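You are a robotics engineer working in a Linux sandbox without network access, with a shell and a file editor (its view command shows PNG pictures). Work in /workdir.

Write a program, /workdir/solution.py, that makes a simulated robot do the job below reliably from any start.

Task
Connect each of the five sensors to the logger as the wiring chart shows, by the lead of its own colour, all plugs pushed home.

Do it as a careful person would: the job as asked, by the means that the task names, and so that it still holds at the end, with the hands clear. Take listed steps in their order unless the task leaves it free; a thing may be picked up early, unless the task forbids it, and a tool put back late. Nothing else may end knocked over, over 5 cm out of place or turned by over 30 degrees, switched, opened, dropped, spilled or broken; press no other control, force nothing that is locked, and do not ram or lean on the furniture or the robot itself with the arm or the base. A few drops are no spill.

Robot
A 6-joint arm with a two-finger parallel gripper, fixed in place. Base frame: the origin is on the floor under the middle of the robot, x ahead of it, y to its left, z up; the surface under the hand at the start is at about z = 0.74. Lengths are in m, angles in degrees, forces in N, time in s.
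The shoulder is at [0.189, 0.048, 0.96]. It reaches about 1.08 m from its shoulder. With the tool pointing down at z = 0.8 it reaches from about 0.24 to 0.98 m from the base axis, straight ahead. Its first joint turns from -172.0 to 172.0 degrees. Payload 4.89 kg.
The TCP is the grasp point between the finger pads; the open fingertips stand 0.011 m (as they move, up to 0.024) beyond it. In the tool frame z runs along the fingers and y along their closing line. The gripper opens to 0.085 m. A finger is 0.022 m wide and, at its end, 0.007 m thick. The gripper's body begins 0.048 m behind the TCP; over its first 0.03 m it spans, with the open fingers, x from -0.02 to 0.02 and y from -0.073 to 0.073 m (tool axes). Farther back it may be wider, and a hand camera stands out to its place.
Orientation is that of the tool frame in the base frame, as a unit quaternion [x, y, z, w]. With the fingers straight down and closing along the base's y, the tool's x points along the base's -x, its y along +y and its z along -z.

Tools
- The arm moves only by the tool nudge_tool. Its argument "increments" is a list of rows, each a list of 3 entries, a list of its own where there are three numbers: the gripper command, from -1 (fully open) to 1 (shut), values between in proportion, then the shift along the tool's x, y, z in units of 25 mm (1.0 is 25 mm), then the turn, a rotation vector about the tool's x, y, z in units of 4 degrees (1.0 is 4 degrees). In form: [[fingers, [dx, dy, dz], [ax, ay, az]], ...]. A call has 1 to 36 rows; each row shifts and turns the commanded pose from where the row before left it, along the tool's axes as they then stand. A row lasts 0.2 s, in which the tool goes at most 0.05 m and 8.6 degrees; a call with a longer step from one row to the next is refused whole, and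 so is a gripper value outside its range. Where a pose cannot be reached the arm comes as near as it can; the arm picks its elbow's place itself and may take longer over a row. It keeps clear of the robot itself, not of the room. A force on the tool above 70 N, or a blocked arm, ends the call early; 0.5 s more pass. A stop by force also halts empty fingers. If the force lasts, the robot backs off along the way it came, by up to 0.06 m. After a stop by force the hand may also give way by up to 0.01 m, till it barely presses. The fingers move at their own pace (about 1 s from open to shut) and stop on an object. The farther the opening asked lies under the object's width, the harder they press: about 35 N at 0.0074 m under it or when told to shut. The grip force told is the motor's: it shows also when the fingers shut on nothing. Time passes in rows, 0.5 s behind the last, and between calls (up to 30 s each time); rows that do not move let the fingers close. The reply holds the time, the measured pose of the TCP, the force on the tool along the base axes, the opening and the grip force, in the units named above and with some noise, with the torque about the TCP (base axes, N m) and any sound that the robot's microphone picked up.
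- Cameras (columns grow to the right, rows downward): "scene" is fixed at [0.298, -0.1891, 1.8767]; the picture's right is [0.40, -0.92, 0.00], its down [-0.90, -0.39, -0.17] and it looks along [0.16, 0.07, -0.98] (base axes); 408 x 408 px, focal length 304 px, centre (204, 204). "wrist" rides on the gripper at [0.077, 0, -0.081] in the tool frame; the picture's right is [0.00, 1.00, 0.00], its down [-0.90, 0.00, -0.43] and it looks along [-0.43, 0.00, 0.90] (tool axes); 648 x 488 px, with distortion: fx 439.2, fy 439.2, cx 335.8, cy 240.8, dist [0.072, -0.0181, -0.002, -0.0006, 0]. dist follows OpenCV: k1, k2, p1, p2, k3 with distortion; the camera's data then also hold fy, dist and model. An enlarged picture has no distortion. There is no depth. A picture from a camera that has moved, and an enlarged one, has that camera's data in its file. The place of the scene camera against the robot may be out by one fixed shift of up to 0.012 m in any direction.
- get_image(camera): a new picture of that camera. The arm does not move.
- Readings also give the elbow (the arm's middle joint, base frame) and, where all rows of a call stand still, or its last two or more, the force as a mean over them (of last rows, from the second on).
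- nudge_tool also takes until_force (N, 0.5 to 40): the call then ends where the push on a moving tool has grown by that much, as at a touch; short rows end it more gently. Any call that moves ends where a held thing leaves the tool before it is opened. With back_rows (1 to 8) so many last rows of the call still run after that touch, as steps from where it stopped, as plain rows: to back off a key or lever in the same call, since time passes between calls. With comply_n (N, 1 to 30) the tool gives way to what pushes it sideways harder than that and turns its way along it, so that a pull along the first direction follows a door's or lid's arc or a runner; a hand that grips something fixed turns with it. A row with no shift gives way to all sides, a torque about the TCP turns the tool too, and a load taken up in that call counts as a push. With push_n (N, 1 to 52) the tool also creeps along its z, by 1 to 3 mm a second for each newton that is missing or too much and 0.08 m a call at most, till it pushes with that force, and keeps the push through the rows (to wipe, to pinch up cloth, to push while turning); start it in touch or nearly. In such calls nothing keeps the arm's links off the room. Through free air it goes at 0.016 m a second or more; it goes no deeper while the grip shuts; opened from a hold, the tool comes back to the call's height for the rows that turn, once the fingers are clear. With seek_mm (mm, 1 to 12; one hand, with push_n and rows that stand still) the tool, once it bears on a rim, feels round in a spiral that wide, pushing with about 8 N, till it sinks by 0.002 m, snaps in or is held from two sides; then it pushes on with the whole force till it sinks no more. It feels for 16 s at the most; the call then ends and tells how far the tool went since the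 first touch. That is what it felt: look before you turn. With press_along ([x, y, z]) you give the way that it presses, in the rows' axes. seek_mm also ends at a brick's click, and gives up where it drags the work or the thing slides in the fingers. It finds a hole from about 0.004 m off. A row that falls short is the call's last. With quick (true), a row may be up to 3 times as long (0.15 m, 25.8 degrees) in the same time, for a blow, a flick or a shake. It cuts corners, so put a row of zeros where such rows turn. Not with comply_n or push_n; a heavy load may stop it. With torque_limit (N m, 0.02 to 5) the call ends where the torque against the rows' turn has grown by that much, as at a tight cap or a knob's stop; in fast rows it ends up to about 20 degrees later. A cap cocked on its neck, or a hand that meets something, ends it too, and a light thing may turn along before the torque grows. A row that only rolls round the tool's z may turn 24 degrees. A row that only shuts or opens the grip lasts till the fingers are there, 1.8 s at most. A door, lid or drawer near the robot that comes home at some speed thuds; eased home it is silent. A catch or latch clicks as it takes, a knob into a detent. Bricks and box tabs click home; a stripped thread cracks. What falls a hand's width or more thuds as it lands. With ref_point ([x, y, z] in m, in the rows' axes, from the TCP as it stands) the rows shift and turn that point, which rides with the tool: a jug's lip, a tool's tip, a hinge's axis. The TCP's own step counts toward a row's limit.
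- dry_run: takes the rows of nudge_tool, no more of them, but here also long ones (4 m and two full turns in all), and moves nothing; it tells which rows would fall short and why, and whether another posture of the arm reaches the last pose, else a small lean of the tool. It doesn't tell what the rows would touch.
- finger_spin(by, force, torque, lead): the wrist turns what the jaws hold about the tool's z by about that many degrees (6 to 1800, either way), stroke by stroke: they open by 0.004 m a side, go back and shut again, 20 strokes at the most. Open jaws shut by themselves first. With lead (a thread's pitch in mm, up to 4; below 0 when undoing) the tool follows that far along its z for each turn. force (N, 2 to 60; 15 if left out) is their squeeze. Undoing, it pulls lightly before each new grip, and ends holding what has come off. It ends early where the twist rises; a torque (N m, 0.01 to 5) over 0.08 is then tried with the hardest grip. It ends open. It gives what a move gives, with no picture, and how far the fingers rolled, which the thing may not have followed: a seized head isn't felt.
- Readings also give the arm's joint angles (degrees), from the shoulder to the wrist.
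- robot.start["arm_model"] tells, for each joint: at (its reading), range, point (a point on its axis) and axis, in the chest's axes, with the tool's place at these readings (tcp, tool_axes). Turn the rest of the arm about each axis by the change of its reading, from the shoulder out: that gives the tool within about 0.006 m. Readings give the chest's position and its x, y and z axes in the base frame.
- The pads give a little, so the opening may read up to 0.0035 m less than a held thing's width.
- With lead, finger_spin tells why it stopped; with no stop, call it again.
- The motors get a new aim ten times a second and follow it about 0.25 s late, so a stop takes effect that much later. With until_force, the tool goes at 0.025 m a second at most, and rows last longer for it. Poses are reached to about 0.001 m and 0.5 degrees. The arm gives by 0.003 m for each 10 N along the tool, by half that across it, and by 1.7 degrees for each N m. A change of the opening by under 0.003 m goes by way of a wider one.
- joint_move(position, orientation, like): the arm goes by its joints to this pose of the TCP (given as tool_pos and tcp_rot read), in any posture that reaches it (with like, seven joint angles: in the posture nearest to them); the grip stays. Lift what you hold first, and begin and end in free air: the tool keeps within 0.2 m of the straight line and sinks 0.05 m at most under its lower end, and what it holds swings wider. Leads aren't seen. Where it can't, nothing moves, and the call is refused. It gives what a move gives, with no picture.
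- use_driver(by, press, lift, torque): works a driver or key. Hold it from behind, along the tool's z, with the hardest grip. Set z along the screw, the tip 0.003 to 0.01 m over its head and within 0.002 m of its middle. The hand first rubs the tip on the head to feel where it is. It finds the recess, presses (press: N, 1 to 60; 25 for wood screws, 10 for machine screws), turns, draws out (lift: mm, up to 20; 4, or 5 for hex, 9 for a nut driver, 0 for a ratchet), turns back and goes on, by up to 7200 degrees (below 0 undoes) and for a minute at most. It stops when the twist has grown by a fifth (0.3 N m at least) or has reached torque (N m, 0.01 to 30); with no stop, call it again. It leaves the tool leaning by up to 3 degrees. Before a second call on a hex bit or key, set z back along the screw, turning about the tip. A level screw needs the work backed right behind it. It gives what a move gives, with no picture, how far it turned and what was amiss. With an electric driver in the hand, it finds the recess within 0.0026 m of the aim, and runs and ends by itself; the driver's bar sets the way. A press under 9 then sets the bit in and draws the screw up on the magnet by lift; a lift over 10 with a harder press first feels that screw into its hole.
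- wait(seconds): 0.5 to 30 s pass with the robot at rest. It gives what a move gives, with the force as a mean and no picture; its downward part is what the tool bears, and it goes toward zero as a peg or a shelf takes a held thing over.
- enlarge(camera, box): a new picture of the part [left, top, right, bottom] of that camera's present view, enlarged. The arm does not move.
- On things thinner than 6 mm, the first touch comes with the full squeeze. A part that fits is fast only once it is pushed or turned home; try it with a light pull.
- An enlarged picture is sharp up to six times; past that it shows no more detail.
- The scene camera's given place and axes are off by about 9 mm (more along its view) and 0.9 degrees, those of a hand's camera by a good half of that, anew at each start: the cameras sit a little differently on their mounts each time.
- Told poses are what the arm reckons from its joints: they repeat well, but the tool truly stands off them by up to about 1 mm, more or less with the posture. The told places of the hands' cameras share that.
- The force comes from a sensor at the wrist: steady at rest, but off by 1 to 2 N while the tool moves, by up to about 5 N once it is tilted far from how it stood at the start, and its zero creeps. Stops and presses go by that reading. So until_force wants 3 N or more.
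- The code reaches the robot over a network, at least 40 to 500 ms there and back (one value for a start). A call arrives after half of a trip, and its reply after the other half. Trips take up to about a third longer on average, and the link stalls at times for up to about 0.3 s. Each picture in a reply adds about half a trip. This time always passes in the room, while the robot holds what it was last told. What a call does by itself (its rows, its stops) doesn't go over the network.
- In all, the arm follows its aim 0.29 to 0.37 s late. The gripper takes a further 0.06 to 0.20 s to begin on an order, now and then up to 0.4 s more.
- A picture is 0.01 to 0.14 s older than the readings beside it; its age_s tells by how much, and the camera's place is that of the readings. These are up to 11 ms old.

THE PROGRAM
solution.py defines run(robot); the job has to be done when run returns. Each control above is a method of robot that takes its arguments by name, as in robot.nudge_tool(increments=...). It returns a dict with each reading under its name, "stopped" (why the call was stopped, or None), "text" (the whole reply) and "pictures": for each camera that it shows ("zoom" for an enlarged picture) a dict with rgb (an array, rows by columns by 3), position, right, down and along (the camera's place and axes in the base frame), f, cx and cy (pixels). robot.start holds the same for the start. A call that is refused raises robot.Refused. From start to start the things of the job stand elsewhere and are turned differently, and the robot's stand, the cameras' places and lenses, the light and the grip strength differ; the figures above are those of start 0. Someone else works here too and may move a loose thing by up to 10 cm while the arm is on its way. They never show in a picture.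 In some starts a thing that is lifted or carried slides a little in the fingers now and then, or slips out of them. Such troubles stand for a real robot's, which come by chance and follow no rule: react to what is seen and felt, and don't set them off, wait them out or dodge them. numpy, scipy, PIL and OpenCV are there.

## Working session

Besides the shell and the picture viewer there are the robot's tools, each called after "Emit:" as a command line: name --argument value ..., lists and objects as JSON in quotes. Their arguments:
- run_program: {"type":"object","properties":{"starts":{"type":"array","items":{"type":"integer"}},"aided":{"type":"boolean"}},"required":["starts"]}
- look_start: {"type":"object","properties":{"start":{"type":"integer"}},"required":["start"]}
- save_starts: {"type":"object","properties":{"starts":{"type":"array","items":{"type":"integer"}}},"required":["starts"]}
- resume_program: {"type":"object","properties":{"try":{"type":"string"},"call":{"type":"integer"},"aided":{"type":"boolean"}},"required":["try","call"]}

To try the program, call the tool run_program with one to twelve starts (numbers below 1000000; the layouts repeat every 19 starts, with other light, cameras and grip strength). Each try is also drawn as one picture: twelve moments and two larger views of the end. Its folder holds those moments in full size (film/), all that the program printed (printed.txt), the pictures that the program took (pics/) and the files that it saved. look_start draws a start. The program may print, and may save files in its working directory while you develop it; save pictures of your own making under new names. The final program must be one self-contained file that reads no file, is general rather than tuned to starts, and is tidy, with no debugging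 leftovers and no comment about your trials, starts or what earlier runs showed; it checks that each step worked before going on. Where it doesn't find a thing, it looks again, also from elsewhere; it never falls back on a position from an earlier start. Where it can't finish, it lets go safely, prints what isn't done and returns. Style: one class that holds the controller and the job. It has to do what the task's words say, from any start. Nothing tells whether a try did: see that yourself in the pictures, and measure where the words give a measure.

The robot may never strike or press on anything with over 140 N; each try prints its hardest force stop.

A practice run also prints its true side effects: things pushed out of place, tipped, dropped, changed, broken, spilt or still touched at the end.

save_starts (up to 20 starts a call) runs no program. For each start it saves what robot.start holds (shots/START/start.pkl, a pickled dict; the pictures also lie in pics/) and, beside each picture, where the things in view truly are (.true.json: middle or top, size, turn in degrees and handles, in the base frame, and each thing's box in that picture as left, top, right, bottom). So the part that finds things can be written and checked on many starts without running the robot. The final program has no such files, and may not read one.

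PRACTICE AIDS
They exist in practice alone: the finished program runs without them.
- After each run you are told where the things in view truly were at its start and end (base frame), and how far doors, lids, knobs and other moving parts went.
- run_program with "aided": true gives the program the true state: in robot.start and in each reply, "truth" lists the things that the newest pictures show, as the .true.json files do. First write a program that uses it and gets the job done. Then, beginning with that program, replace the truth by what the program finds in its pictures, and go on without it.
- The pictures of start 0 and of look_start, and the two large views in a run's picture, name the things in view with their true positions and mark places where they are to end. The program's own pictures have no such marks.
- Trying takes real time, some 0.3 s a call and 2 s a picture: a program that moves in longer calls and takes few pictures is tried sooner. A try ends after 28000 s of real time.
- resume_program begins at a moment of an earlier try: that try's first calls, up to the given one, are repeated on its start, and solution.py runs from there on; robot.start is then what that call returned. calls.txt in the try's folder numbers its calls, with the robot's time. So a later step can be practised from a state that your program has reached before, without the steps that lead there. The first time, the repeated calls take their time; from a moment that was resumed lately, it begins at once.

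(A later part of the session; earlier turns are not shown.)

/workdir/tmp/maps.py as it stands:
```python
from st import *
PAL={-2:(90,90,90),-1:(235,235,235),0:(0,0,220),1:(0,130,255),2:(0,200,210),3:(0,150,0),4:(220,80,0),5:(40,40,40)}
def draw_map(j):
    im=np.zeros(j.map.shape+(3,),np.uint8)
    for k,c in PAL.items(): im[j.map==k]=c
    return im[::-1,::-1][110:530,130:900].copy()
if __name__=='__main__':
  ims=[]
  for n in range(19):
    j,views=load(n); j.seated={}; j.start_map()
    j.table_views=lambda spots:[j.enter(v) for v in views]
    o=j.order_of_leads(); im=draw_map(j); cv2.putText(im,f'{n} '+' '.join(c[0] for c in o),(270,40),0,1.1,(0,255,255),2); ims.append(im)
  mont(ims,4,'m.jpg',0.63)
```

View /workdir/tmp/m.jpg

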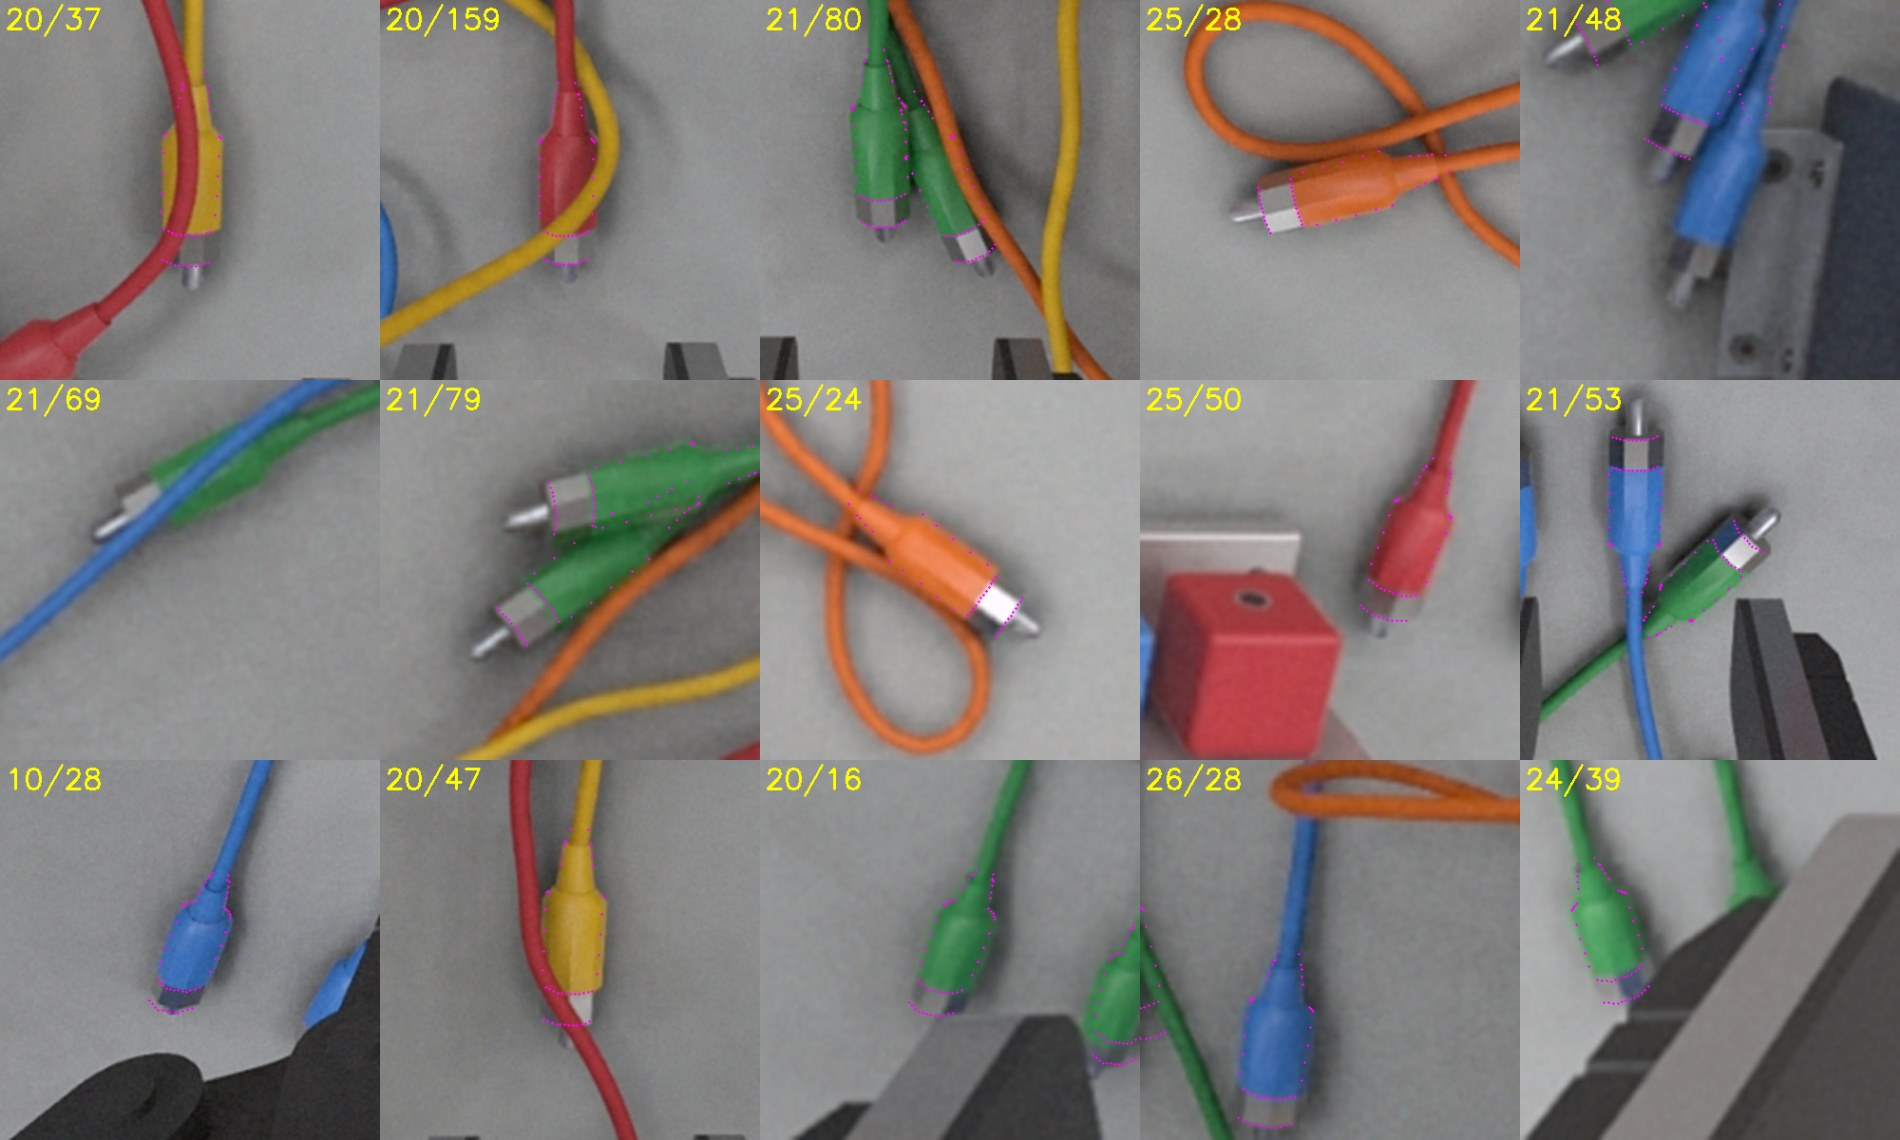

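```bash
cd /workdir; ls; wc -l src/*.py; cat tmp/t11.py; cat build.sh
```

```text
__pycache__
build.sh
pics
runs
shots
solution.py
src
start0
tmp
   86 src/dev.py
    3 src/devcfg.py
   14 src/main_all.py
   40 src/main_ins.py
    8 src/main_setup.py
   15 src/main_survey.py
  296 src/p1_head.py
  248 src/p2_ctrl.py
  253 src/p3_setup.py
  179 src/p4_leads.py
  429 src/p5_hands.py
  133 src/p6_job.py
    5 src/z_run.py
 1709 total
from maps import *
import time
ims=[]
for n in range(19):
    j,views=load(n); fresh=m.Wiring(j.robot)
    for k,v in vars(fresh).items():
        if not hasattr(j,k): setattr(j,k,v)
    j.seated={}; j.start_map(); j.snags=dict.fromkeys(m.COLOURS,0)
    j.table_views=lambda spots:[j.enter(v) for v in views]
    o=j.order_of_leads(); plugs=[]
    for v in views:
        j.survey(v); plugs+=[p for p in j.plugs if all(m.length(p.place-q.place)>.015 for q in plugs)]
    j.plugs=plugs; im=np.zeros(j.map.shape+(3,),np.uint8)
    for k,c in PAL.items(): im[j.map==k]=c
    px=lambda p:np.rint((np.array(p)-j.grid[0,0])[...,1::-1]/m.MAP_STEP).astype(np.int32)
    s=f'{n} '
    for c in o:
        ps=j.plugs_of(c); g=[x for x in map(j.plan_grip,ps) if x]
        if g:
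            g=g[0]; j.hold=g; j.aim=g.place+[0,0,.04]; j.angles=g.angles; j.opening=0; j.reading=dict(j.reading,opening=.014)
            W=[]; j.move_held=lambda poses,feel=True:W.extend(poses)
            t=time.time(); name=j.lay_out(); s+=f'{c[0]}:{name}({time.time()-t:.1f}) '
            if name: cv2.polylines(im,[px([w[0] for w in W[3:]])],False,PAL[m.COLOURS.index(c)],1); cv2.circle(im,px(W[3][0]).tolist(),8,PAL[m.COLOURS.index(c)],2)
        else: s+=f'{c[0]}:- '
        keep=j.cable_colours!=m.COLOURS.index(c); j.cables,j.cable_colours,j.raised=j.cables[keep],j.cable_colours[keep],j.raised[keep]; j.plugs=[p for p in j.plugs if p.colour!=c]
    print(s); im=im[::-1,::-1][110:530,130:900].copy(); cv2.putText(im,f'{n} '+' '.join(c[0] for c in o),(270,40),0,1.1,(0,255,255),2); ims.append(im)
mont(ims,4,'m.jpg',0.63)
#!/bin/bash
# build.sh main_xxx  -> dev build ; build.sh final -> clean file
cd /workdir
if [ "$1" = final ]; then cat src/p*.py src/z_run.py > solution.py; else cat src/p*.py src/devcfg.py src/dev.py src/$1.py > solution.py; fi
python3 -m py_compile solution.py && wc -l solution.py
```

```bash
cd /workdir; cat src/p1_head.py src/p2_ctrl.py
```

```text
"""Connect five sensors to a logger, each by the lead of its own colour, as the wiring chart shows.

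Everything is found with the wrist camera. Lengths are in metres, angles in degrees, forces in
newtons. A hand pose is the place of the TCP and (heading, pitch, roll): at zero the fingers point
down, close along y, and the camera looks from behind the hand toward +x.
"""
import functools
import itertools
from types import SimpleNamespace

import cv2
import numpy as np
from scipy import ndimage, optimize
from scipy.spatial import ConvexHull, cKDTree
from scipy.spatial.transform import Rotation

UP = np.array([0.0, 0.0, 1.0])

COLOURS = ("red", "orange", "yellow", "green", "blue")
HUE_BANDS = ((-40, 8), (8, 30), (30, 68), (90, 170), (195, 245))
UNSEEN, BARE, OTHER = -2, -1, 5
MAP_STEP = 0.0015

# The plug, along its axis from the middle of its coloured body, where it is held.
PLUG_RADIUS, PIN_RADIUS, CABLE_RADIUS = 0.007, 0.0024, 0.0021
PLUG_COLLAR, PLUG_TIP, PIN_LENGTH = (0.012, 0.02), 0.03, 0.01
LEAD_LENGTH, LEAD_REACH, TRACE_STEP, HOME_FORCE = 0.53, 0.42, 0.008, 21.0
PLUG_PROFILE = ((-0.022, -0.012, -0.009, 0.02, 0.0201), (0.003, 0.0045, PLUG_RADIUS, PLUG_RADIUS, PIN_RADIUS))
COLLAR_RING = np.array([(across, min(0.0065, 0.0092 - abs(across))) for across in np.linspace(-0.0056, 0.0056, 12)])
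PLUG_OUTLINE = np.array(  # place, radius and slope of the body, its shoulder, the boot and the cable
    [(place, 0.0066, 0) for place in (0.009, 0.004, -0.001, -0.006)]
    + [(-0.01, 0.0067, slope) for slope in (0.3, 0.5, 0.7, 0.85, 1.0)]
    + [(place, 0.0064 + 0.16 * place, 0.16) for place in (-0.017, -0.019, -0.021)]
    + [(-0.022, 0.0029, 0.5), (-0.022, 0.0029, 0.8), (-0.025, 0.002, 0)])

# The devices, measured from the middle of their row of sockets: (back, left, up) from and to.
SOCKET_HEIGHT = 0.048
SENSOR_PITCH, PORT_PITCH = 0.044, 0.0396
LANE, ROW_END = -0.095, 0.31
SENSOR_SOLIDS = (((0.0, -0.104, -0.048), (0.034, 0.104, 0.016)),
                 ((0.034, -0.122, -0.048), (0.04, 0.122, 0.022)),
                 ((0.04, -0.096, -0.048), (0.09, 0.096, 0.008)),
                 ((0.004, -0.122, -0.048), (0.04, 0.122, -0.043)))
LOGGER_SOLIDS = (((0.0, -0.11, -0.048), (0.083, 0.11, 0.035)),
                 ((0.012, -0.128, -0.048), (0.07, 0.128, -0.044)))

# The chart: a leaning sheet. Places on it are (left, up) from the middle of its foot.
CHART_WIDTH, CHART_LENGTH, CHART_DEPTH, CHART_LEAN = 0.42, 0.3, 0.195, 28.0
CHART_ROWS = (0.226, 0.193, 0.160, 0.127, 0.094)
CHART_LABEL, CHART_BOX = (0.073, 0.190), (-0.160, -0.112)

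DIGITS = (".+###..  .####+.  .#####.  ...###.  ######+",
          "#####..  ######+  ###+##+  ..+###.  ##++...",
          "#++##..  +#..+##  .+..+##  ..####.  ##+....",
          "..###..  ....##+  ...+##.  .##.##.  ######.",
          "..+##..  ...###.  ..####.  .#+.##.  ###+###",
          "..+##..  .+##+..  ....+##  ##++##+  ....+##",
          "..+##..  .##+...  ##...##  #######  ++..+##",
          "++###++  #######  #######  ....##.  ######+",
          "#######  #######  .#####.  ....##.  .####+.")

OPEN, GRIP_OPENING, RELEASE_OPENING = 0.085, 0.03, 0.024
FINGER_THICKNESS, PLUG_DEPTH, GIVE = 0.007, 0.018, 0.00029
UPPER_ARM, FOREARM, WRIST_SIDE, WRIST_LINK, HAND_LENGTH = 0.425, 0.392, 0.133, 0.1, 0.242


class Trouble(Exception):
    """A step did not work as planned."""


def unit(vector):
    return vector / (np.linalg.norm(vector, axis=-1, keepdims=True) + 1e-12)


def length(vector):
    """The length of vectors as seen from above."""
    return np.linalg.norm(vector[..., :2], axis=-1)


def wrap(angle):
    return (angle + 180.0) % 360.0 - 180.0


def heading_of(vector):
    return float(np.degrees(np.arctan2(vector[1], vector[0])))


def turn(heading, pitch=0.0, roll=0.0):
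    """Axes (forward, left, up) as columns; a positive pitch raises the forward axis."""
    return Rotation.from_euler("ZYX", [heading, -pitch, roll], degrees=True).as_matrix()


def tool_axes(angles):
    return turn(*angles) * [-1.0, 1.0, -1.0]


def corners(low, high):
    return np.array(list(itertools.product(*zip(low, high))), float)


def disc(radius):
    size = 2 * int(round(radius)) + 1
    return cv2.getStructuringElement(cv2.MORPH_ELLIPSE, (size, size))


def solid(points):
    """A convex body: its corners and the planes that bound it."""
    return SimpleNamespace(points=points, planes=np.unique(ConvexHull(points).equations.round(6), axis=0))


def distance_to(solids, points):
    """Distance of each point from the nearest body; it errs on the short side."""
    gaps = [(points @ body.planes[:, :3].T + body.planes[:, 3]).max(-1) for body in solids]
    return np.min(gaps, axis=0) if gaps else np.ones(points.shape[:-1])


def project(view, points):
    """Pixel (column, row) of points in the base frame; far outside for what is not in sight."""
    local = (np.asarray(points) - view.eye) @ view.axes
    depth = np.maximum(local[..., 2], 1e-4)
    x, y = local[..., 0] / depth, local[..., 1] / depth
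    k1, k2, p1, p2 = view.dist[:4]
    r2 = x * x + y * y
    bend = np.minimum(r2, 1.2)
    gain = 1 + k1 * bend + k2 * bend * bend
    near = r2 < 1.2
    u = view.lens[0, 0] * (x * gain + near * (2 * p1 * x * y + p2 * (r2 + 2 * x * x)))
    v = view.lens[1, 1] * (y * gain + near * (p1 * (r2 + 2 * y * y) + 2 * p2 * x * y))
    return np.clip(np.stack([u + view.lens[0, 2], v + view.lens[1, 2]], -1), -2e4, 2e4)


def sample(image, pixels, smooth=True):
    """The image at an array of pixels, zero outside it."""
    grid = pixels.astype(np.float32).reshape(-1, pixels.shape[-2], 2)
    values = cv2.remap(image, grid, None, cv2.INTER_LINEAR if smooth else cv2.INTER_NEAREST)
    return values.reshape(pixels.shape[:-1] + image.shape[2:])


def plane_grid(centre, row_axis, column_axis, half_height, half_width, step):
    rows = np.arange(-round(half_height / step), round(half_height / step) + 1) * step
    columns = np.arange(-round(half_width / step), round(half_width / step) + 1) * step
    return centre + rows[:, None, None] * row_axis + columns[None, :, None] * column_axis


def hue_and_strength(rgb):
    """Hue, and a saturation that fades where the picture is too dark to tell."""
    hue, saturation, value = cv2.split(cv2.cvtColor(rgb, cv2.COLOR_RGB2HSV))
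    return (hue + 60) % 360 - 60, saturation * np.minimum(value / 0.13, 1)


def colour_labels(rgb, least=0.42):
    """Index into COLOURS for each pixel of a white-balanced image, BARE where it has none of them."""
    hue, strength = hue_and_strength(rgb)
    labels = np.full(hue.shape, BARE, np.int8)
    for index, (low, high) in enumerate(HUE_BANDS):
        labels[(strength > least) & (hue >= low) & (hue < high)] = index
    return labels


def tint(rgb, colour):
    """For each pixel, how surely it shows this colour (0 to 1), then the logarithms of its own."""
    rgb = cv2.GaussianBlur(rgb, (0, 0), 0.7)
    hue, strength = hue_and_strength(rgb)
    low, high = HUE_BANDS[COLOURS.index(colour)]
    sure = np.clip(np.minimum(hue - low, high - hue) / 6 + 0.5, 0, 1) * np.clip((strength - 0.2) / 0.4, 0, 1)
    return np.dstack([sure, np.log(rgb + 0.08)])


def direction(heading, pitch=0.0):
    heading, pitch = np.radians(np.broadcast_arrays(heading, pitch))
    return np.stack([np.cos(pitch) * np.cos(heading), np.cos(pitch) * np.sin(heading), np.sin(pitch)], -1)


def plug_outline(eye, poses):
    """Points on the outline of plugs at (x, y, z, heading, pitch) and on their collars, with normals."""
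    middle, axis = poses[:, None, :3], direction(poses[:, 3], poses[:, 4])[:, None]
    sight = unit(eye - middle)
    side = unit(np.cross(axis, sight))
    near = np.cross(side, axis)
    slant = np.sum(sight * axis, -1, keepdims=True) / np.sum(sight * near, -1, keepdims=True)
    place, radius, slope = np.vstack([PLUG_OUTLINE] * 2).T[..., None]
    sine = np.clip(slope * slant, -0.85, 0.85)
    flank = np.repeat([1, -1], len(PLUG_OUTLINE))[:, None] * np.sqrt(1 - sine ** 2) * side + sine * near
    ring = COLLAR_RING[:, :1] * side + COLLAR_RING[:, 1:] * near
    points = [place * axis + radius * flank] + [end * axis + ring for end in PLUG_COLLAR]
    normals = [unit(flank - slope * axis)] + [np.broadcast_to(np.cross(sight, side), ring.shape)] * 2
    return middle + np.concatenate(points, 1), np.concatenate(normals, 1)


def plug_scores(view, tinted, poses, margin):
    """For each pose, how well the colour ends or changes its shade at the outline, and how sharp the collar is."""
    points, normals = plug_outline(view.eye, poses)
    inner, outer = project(view, points - margin * normals), project(view, points + margin * normals)
    seen = sample(view.open, inner, False) * sample(view.open, outer, False)
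    inside, outside = sample(tinted, inner), sample(tinted, outer)
    edge = np.tanh(np.linalg.norm((inside - outside)[..., 1:], axis=-1) / 0.4)
    step = inside[..., 0] - outside[..., 0] + 0.6 * edge * np.minimum(inside[..., 0], outside[..., 0]) ** 2
    step[:, -len(COLLAR_RING):] = edge[:, -len(COLLAR_RING):]
    return np.sum(step * seen, 1) / np.maximum(seen.sum(1), 0.72 * seen.shape[1])


def fit_plug(view, tinted, guess, spread):
    """The plug that lies best on the picture; `spread` is its play (along, across, up, heading, pitch)."""
    random = np.random.default_rng(0)
    frame = np.eye(5)
    frame[:3, :3] = turn(guess[3]).T
    pixel = np.linalg.norm(guess[:3] - view.eye) / view.lens[0, 0]
    best, scatter = np.zeros(5), np.eye(5)
    for margin in np.geomspace(max(0.0012, 2.5 * pixel), max(0.00025, 1.6 * pixel), 12):
        soft = cv2.GaussianBlur(tinted, (0, 0), 0.6 * margin / pixel)
        tries = random.multivariate_normal(best, scatter, 500)
        scores = plug_scores(view, soft, guess + tries * spread @ frame, margin) - 0.004 * np.sum(tries ** 2, 1)
        leaders = tries[np.argsort(scores)[-50:]]
        best, scatter = leaders.mean(0), 2.2 * np.cov(leaders.T) + 1e-4 * np.eye(5)
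    pose = guess + best * spread @ frame
    score = plug_scores(view, tinted, pose[None], max(0.0012, 1.8 * pixel))[0]
    return SimpleNamespace(place=pose[:3], heading=wrap(pose[3]), pitch=pose[4], score=score, fine=scores.max())


def plug_footprint(plug):
    """Points on the rim and on the axis of a plug, as seen from above."""
    along = np.linspace(PLUG_PROFILE[0][0], PLUG_TIP, 53)
    lines = [np.column_stack([along, side * np.interp(along, *PLUG_PROFILE), 0 * along]) for side in (-1, 0, 1)]
    return plug.place + np.vstack(lines) @ turn(plug.heading).T


def room_beside(place, heading, points, blind=0.0):
    """The free way to the left and right of a place, over the fingers' width; `blind` hides points near the axis."""
    along, across, _ = ((points - place) @ turn(heading)).T
    across = across[(np.abs(along) < 0.0125) & (np.abs(across) >= blind)]
    return np.array([across[across >= 0].min(initial=1.0), -across[across < 0].max(initial=-1.0)])


def without_specks(mask, least):
    _, parts, stats, _ = cv2.connectedComponentsWithStats(mask.astype(np.uint8))
    return (parts > 0) & (stats[parts, cv2.CC_STAT_AREA] >= least)


def bridged(mask, reach):
    """A mask of lines with their gaps, up to `reach` pixels long, filled in."""
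    filled = mask.copy()
    for heading in range(0, 180, 15):
        ends = np.rint(reach / 2 * (1 + np.outer([-1, 1], direction(heading)[:2]))).astype(int).tolist()
        line = cv2.line(np.zeros((reach + 1, reach + 1), np.uint8), *ends, 1)
        filled |= cv2.morphologyEx(mask.astype(np.uint8), cv2.MORPH_CLOSE, line) > 0
    return filled


def read_digits(patches):
    """The numbers 1 to 5 shown, once each, by five upright patches of light print on dark."""
    ink = np.array([[{"#": 1.0, "+": 0.5, ".": 0.0}[c] for c in row.replace(" ", "")] for row in DIGITS])
    shapes = [unit((shape - shape.mean()).ravel()) for shape in np.hsplit(ink, 5)]
    match = np.zeros((5, 5))
    for index, patch in enumerate(patches):
        level = (np.percentile(patch, 25) + np.percentile(patch, 96)) / 2
        count, parts, stats, middles = cv2.connectedComponentsWithStats((patch > level).astype(np.uint8))
        if count < 2:
            continue
        off_centre = np.linalg.norm(middles[1:] / patch.shape[::-1] - 0.5, axis=1)
        best = 1 + np.argmax(stats[1:, 4] * np.exp(-(off_centre / 0.25) ** 2))
        x, y, width, height, _ = stats[best]
        glyph = (parts[y:y + height, x:x + width] == best).astype(np.float32)
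        glyph = cv2.resize(glyph, (7, 9), interpolation=cv2.INTER_AREA)
        match[index] = [unit((glyph - glyph.mean()).ravel()) @ shape for shape in shapes]
    rows, numbers = optimize.linear_sum_assignment(-match)
    if np.sum((match.argmax(1) == numbers) & (match[rows, numbers] > 0.6)) < 4:
        return None
    return [int(number) + 1 for number in numbers]


def fingertip(opening):
    """How far the fingertips stand beyond the TCP."""
    return np.sqrt(0.057 ** 2 - (opening / 2 - 0.006) ** 2) - 0.033


def finger_blocks(opening):
    """The corners of the blocks that make up the two fingers, in the tool frame."""
    gap, tip = opening / 2, fingertip(opening)
    blocks = [corners((-0.011, gap, tip - 0.038), (0.011, gap + 0.007, tip)),
              corners((-0.008, gap, tip - 0.04), (0.008, gap + 0.014, tip - 0.007)),
              np.vstack([corners((-0.014, gap, tip - 0.05), (0.014, gap + 0.034, tip - 0.035)),
                         corners((-0.019, 0.01, -0.09), (0.019, 0.069, -0.06))])]
    return blocks + [block * [1, -1, 1] for block in blocks]


@functools.lru_cache(maxsize=None)
def hand_points(opening):
    """Points on the outside of the gripper, in the tool frame."""
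    edges = [np.linspace(a, b, 4) for block in finger_blocks(opening)
             for a, b in itertools.combinations(block[ConvexHull(block).vertices], 2)
             if np.count_nonzero(a - b) == 1 or a[0] * b[0] > 0 > (a[2] + 0.055) * (b[2] + 0.055)]
    around = np.radians(np.arange(0, 360, 45))
    rings = [np.column_stack([0.04 * np.cos(around), 0.04 * np.sin(around), np.full(8, z)])
             for z in (-0.1, -0.14, -0.18)]
    points = np.vstack(edges + rings + [corners((-0.055, -0.015, -0.125), (-0.03, 0.015, -0.085))])
    return np.unique(points.round(4), axis=0)


class Wiring:
    """The controller and the job."""

    def __init__(self, robot):
        self.robot = robot
        self.reading = robot.start
        self.opening = OPEN
        self.angles = np.zeros(3)
        self.take_measured_pose()
        first_joint = np.array(robot.start["arm_model"]["point"][0])
        self.shoulder = np.array(robot.start["chest position"]) + first_joint
        self.wide = robot.start["pictures"]["wrist"]
        self.told_eye = (self.wide["position"] - self.aim) @ self.aim_axes
        self.told_axes = self.aim_axes.T @ np.column_stack([self.wide[k] for k in ("right", "down", "along")])
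        self.wide_spot = self.aim + self.aim_axes @ [-0.008, 0, PLUG_DEPTH]
        self.mount = np.zeros(6)
        self.white = None
        self.table = 0.74
        self.devices = []
        self.sockets = {}
        self.chart = None
        self.ports = {}
        self.seated = {}
        self.grid = self.map = None
        self.plugs = []
        self.lumps = self.cables = self.cable_colours = self.raised = None
        self.expected = {}
        self.phantoms = []
        self.tried = []
        self.tugs = dict.fromkeys(COLOURS, 0)
        self.snags = dict.fromkeys(COLOURS, 0)
        self.hold = None
        self.aim_errors = [np.zeros(3)]
        self.sounds = ""

    # ---------------------------------------------------------------- moving

    def call(self, control, **arguments):
        """Use one of the robot's controls, and note what was heard meanwhile."""
        try:
            reply = control(**arguments)
        except self.robot.Refused as refusal:
            raise Trouble(f"the robot refused: {refusal}") from refusal
        self.sounds += str(reply.get("heard") or "")
        return reply

    def nudge(self, rows, **options):
        self.reading = self.call(self.robot.nudge_tool, increments=rows, **options)

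    def measured_pose(self):
        return np.array(self.reading["tool_pos"]), Rotation.from_quat(self.reading["tcp_rot"]).as_matrix()

    def take_measured_pose(self):
        """Take the pose that the arm reports as the one it was told to hold."""
        self.aim, self.aim_axes = self.measured_pose()
        heading, pitch, roll = Rotation.from_matrix(self.aim_axes * [-1, 1, -1]).as_euler("ZYX", degrees=True)
        self.angles = np.array([self.angles[0] + wrap(heading - self.angles[0]), -pitch, roll])

    def force(self):
        return np.array(self.reading.get("mean force", self.reading["force"]))

    def row(self, shift=(0, 0, 0), spin=(0, 0, 0)):
        fingers = float(np.clip(1 - 2 * self.opening / OPEN, -1, 1))
        return [fingers, [float(s) / 0.025 for s in shift], [float(a) / 4 for a in spin]]

    def follow(self, poses, speed=0.24, rest=1, pressing=False, **options):
        """Move in straight lines through (place, angles) poses; tell whether the last was reached."""
        rows, marks = [], []
        place, axes, angles = self.aim, self.aim_axes, self.angles
        for goal, goal_angles in poses:
            count = max(1, int(np.ceil(np.linalg.norm(goal - place) / (0.2 * speed))),
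                        int(np.ceil(np.linalg.norm(goal_angles - angles) / 7.0)))
            for step, step_angles in zip(np.linspace(place, goal, count + 1)[1:],
                                         np.linspace(angles, goal_angles, count + 1)[1:]):
                step_axes = tool_axes(step_angles)
                spin = Rotation.from_matrix(axes.T @ step_axes).as_rotvec(degrees=True)
                rows.append(self.row((step - place) @ axes, spin))
                place, axes, angles = step, step_axes, step_angles
                marks.append((place, axes, angles))
        rows += [self.row()] * rest
        marks += marks[-1:] * rest
        for first in range(0, len(rows), 36):
            self.nudge(rows[first:first + 36], **options)
            self.aim, self.aim_axes, self.angles = marks[first:first + 36][-1]
            place, axes = self.measured_pose()
            twist = Rotation.from_matrix(axes.T @ self.aim_axes).magnitude()
            if self.reading["stopped"] or np.linalg.norm(place - self.aim) > 0.012 * (1 + pressing) or twist > 0.06:
                self.take_measured_pose()
                return False
        if not pressing and np.linalg.norm(self.force()) < 3:
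            self.aim = self.aim + 0.4 * (place - self.aim)
            self.aim_axes = self.aim_axes @ Rotation.from_rotvec(
                0.4 * Rotation.from_matrix(self.aim_axes.T @ axes).as_rotvec()).as_matrix()
        return True

    def shift(self, by, **options):
        return self.follow([(self.aim + by, self.angles)], **options)

    def set_opening(self, opening):
        self.opening = opening
        self.nudge([self.row()])

    def bearing(self, place):
        """The angle of the first joint with the hand pointing down over this place."""
        offset = (place - self.shoulder)[:2]
        return heading_of(offset) - np.degrees(np.arcsin(min(1.0, WRIST_SIDE / np.linalg.norm(offset))))

    def within_wrist_range(self, place, heading):
        """The same heading, or the nearest that the last joint allows."""
        bearing = self.bearing(place)
        return bearing + float(np.clip(wrap(heading - bearing), -168, 168))

    def arm_spheres(self, place, axes):
        """Centres of the wrist and forearm, or None where the pose is out of reach."""
        wrist = place - HAND_LENGTH * axes[:, 2]
        if length(wrist - self.shoulder) < 0.25:
            return None
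        side = turn(self.bearing(wrist))[:, 1]
        inner = wrist - WRIST_LINK * unit(np.cross(axes[:, 2], side))
        elbow_side = inner - WRIST_SIDE * side
        span = np.linalg.norm(elbow_side - self.shoulder)
        if not 0.2 < span < UPPER_ARM + FOREARM - 0.012:
            return None
        return np.array([wrist, inner, elbow_side, elbow_side + 0.12 * (self.shoulder - elbow_side) / span])

    def obstacles(self):
        things = self.devices + [self.chart] * bool(self.chart)
        return [body for thing in things for body in thing.solids] + list(self.seated.values())

    def clearance(self, place, angles, opening):
        """The least gap between hand or arm and the things that stand on the table; -1 out of reach."""
        axes = tool_axes(angles)
        arm = self.arm_spheres(place, axes)
        if arm is None or abs(angles[0] - self.bearing(place)) > 171:
            return -1.0
        housing = self.told_eye + corners((-0.014, -0.017, -0.04), (0.021, 0.017, 0.0))
        hand = place + np.vstack([hand_points(round(opening, 3)), housing]) @ axes.T
        bodies = self.obstacles()
        return min(distance_to(bodies, hand).min(), distance_to(bodies, arm).min() - 0.065)

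    def way_is_free(self, poses, margin=0.015):
        """Whether the straight lines through the poses keep clear; the two ends may be tighter."""
        opening = max(self.opening, self.reading["opening"])
        steps = [np.r_[self.aim, self.angles]]
        for place, angles in poses:
            goal = np.r_[place, angles]
            count = int(max(np.linalg.norm((goal - steps[-1])[:3]) / 0.025, np.abs(goal - steps[-1])[3:].max() / 10))
            steps += list(np.linspace(steps[-1], goal, count + 2)[1:])
        ends = min(self.clearance(step[:3], step[3:], opening) for step in (steps[0], steps[-1]))
        least = min(margin, max(ends - 0.002, -0.5))
        return all(self.clearance(step[:3], step[3:], opening) >= least for step in steps[1:-1])

    def travel(self, place, angles):
        """Go to a pose through free air, above the leads and clear of what stands on the table."""
        goal = (np.asarray(place, float), np.asarray(angles, float))

        def over(pose, height, inward):
            offset = (pose[0] - self.shoulder) * [1, 1, 0]
            spot = pose[0] - inward * unit(offset) * (np.linalg.norm(offset) > 0.6)
            return np.r_[spot[:2], max(spot[2], self.table + height)], pose[1]

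        def middle(height):
            offsets = (np.array([self.aim, goal[0]]) - self.shoulder) * [1, 1, 0]
            spot = self.shoulder + 0.45 * unit(unit(offsets).sum(0))
            return np.r_[spot[:2], self.table + height], (self.angles + goal[1]) / 2

        here = (self.aim, self.angles)
        ways = [[over(here, 0.1, 0), over(here, height, inward)] + [middle(height)] * detour
                + [over(goal, height, inward), over(goal, 0.1, 0), goal]
                for detour in (0, 1) for inward in (0, 0.08, 0.2) for height in (0.1, 0.15, 0.22, 0.32)]
        for way in ways:
            way = [pose for pose, before in zip(way, [here] + way)
                   if np.abs(np.r_[pose] - np.r_[before]).max() > 1e-6] or [goal]
            if self.way_is_free(way):
                if self.follow(way, rest=2):
                    return
                self.shift(0.02 * UP)
                raise Trouble("the arm stopped short of its goal")
        raise Trouble("there is no free way for the arm")

    # ---------------------------------------------------------------- looking

    def look(self, box=None):
        """A new picture of the wrist camera, or of a part of its view, enlarged."""
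        if box is None:
            picture = self.call(self.robot.get_image, camera="wrist")["pictures"]["wrist"]
        else:
            picture = self.call(self.robot.enlarge, camera="wrist", box=[int(b) for b in box])["pictures"]["zoom"]
        rgb = picture["rgb"].astype(np.float32) / 255
        if self.white is None:
            grey = rgb[(rgb.min(2) > 0.7 * rgb.max(2)) & (rgb.max(2) > 0.3)]
            self.white = np.median(grey / grey.mean(1, keepdims=True), 0) if len(grey) else np.ones(3, np.float32)
        view = self.camera(picture)
        view.rgb = rgb / self.white
        view.tool, view.tool_axes = self.measured_pose()
        view.clear = np.full(rgb.shape[:2], 1, np.uint8)
        for block in finger_blocks(self.reading["opening"]):
            outline = project(view, view.tool + block @ view.tool_axes.T).astype(np.int32)
            cv2.fillConvexPoly(view.clear, cv2.convexHull(outline), 0)
        view.clear = cv2.erode(view.clear, disc(4 if self.mount.any() else 20))
        view.open = np.ones_like(view.clear)
        return view

    def camera(self, picture):
        view = SimpleNamespace(
            told_eye=np.array(picture["position"]),
            told_axes=Rotation.from_matrix(np.column_stack([picture[k] for k in ("right", "down", "along")])).as_matrix(),
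            lens=np.array([[picture["f"], 0, picture["cx"] - 0.5],
                           [0, picture.get("fy", picture["f"]), picture["cy"] - 0.5], [0, 0, 1]]),
            dist=np.array(picture.get("dist", np.zeros(5)), float))
        return self.mounted(view, self.mount)

    @staticmethod
    def mounted(view, mount):
        """Correct the told place and axes of the camera for the way it really sits."""
        view.eye = view.told_eye + view.told_axes @ mount[:3]
        view.axes = view.told_axes @ Rotation.from_rotvec(mount[3:]).as_matrix()
        return view

    def viewpoint(self, target, distance, angles, drop=0.0):
        """The TCP's place that shows the target from this far, `drop` degrees below the picture's middle."""
        sight = self.told_axes @ [0, np.sin(np.radians(drop)), np.cos(np.radians(drop))]
        return target - tool_axes(angles) @ (self.told_eye + distance * sight)

    def look_at(self, target, distance, angles, drop=0.0):
        """Look at the target with open fingers, from the nearest pose to the one asked that is free."""
        for farther, lean in itertools.product((0, 0.04, -0.04, 0.09), (0, -8, 8, -16, 16, 28)):
            leaning = np.add(angles, [0, lean, 0])
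            place = self.viewpoint(target, distance + farther, leaning, drop)
            leaning[0] = self.within_wrist_range(place, leaning[0])
            if place[2] > self.table + 0.11 and self.clearance(place, leaning, OPEN) > 0.03:
                if self.clearance(self.aim, self.angles, OPEN) > 0.01 and self.aim[2] > self.table + 0.07:
                    self.opening = OPEN
                self.travel(place, leaning)
                if self.reading["opening"] < OPEN - 0.005:
                    self.set_opening(OPEN)
                return self.look()
        raise Trouble("there is no free place to look from")

    def views_from(self, wishes):
        """The views that can be had, one for each (target, distance, angles, drop)."""
        for wish in wishes:
            try:
                yield self.look_at(*wish)
            except Trouble:
                continue
```

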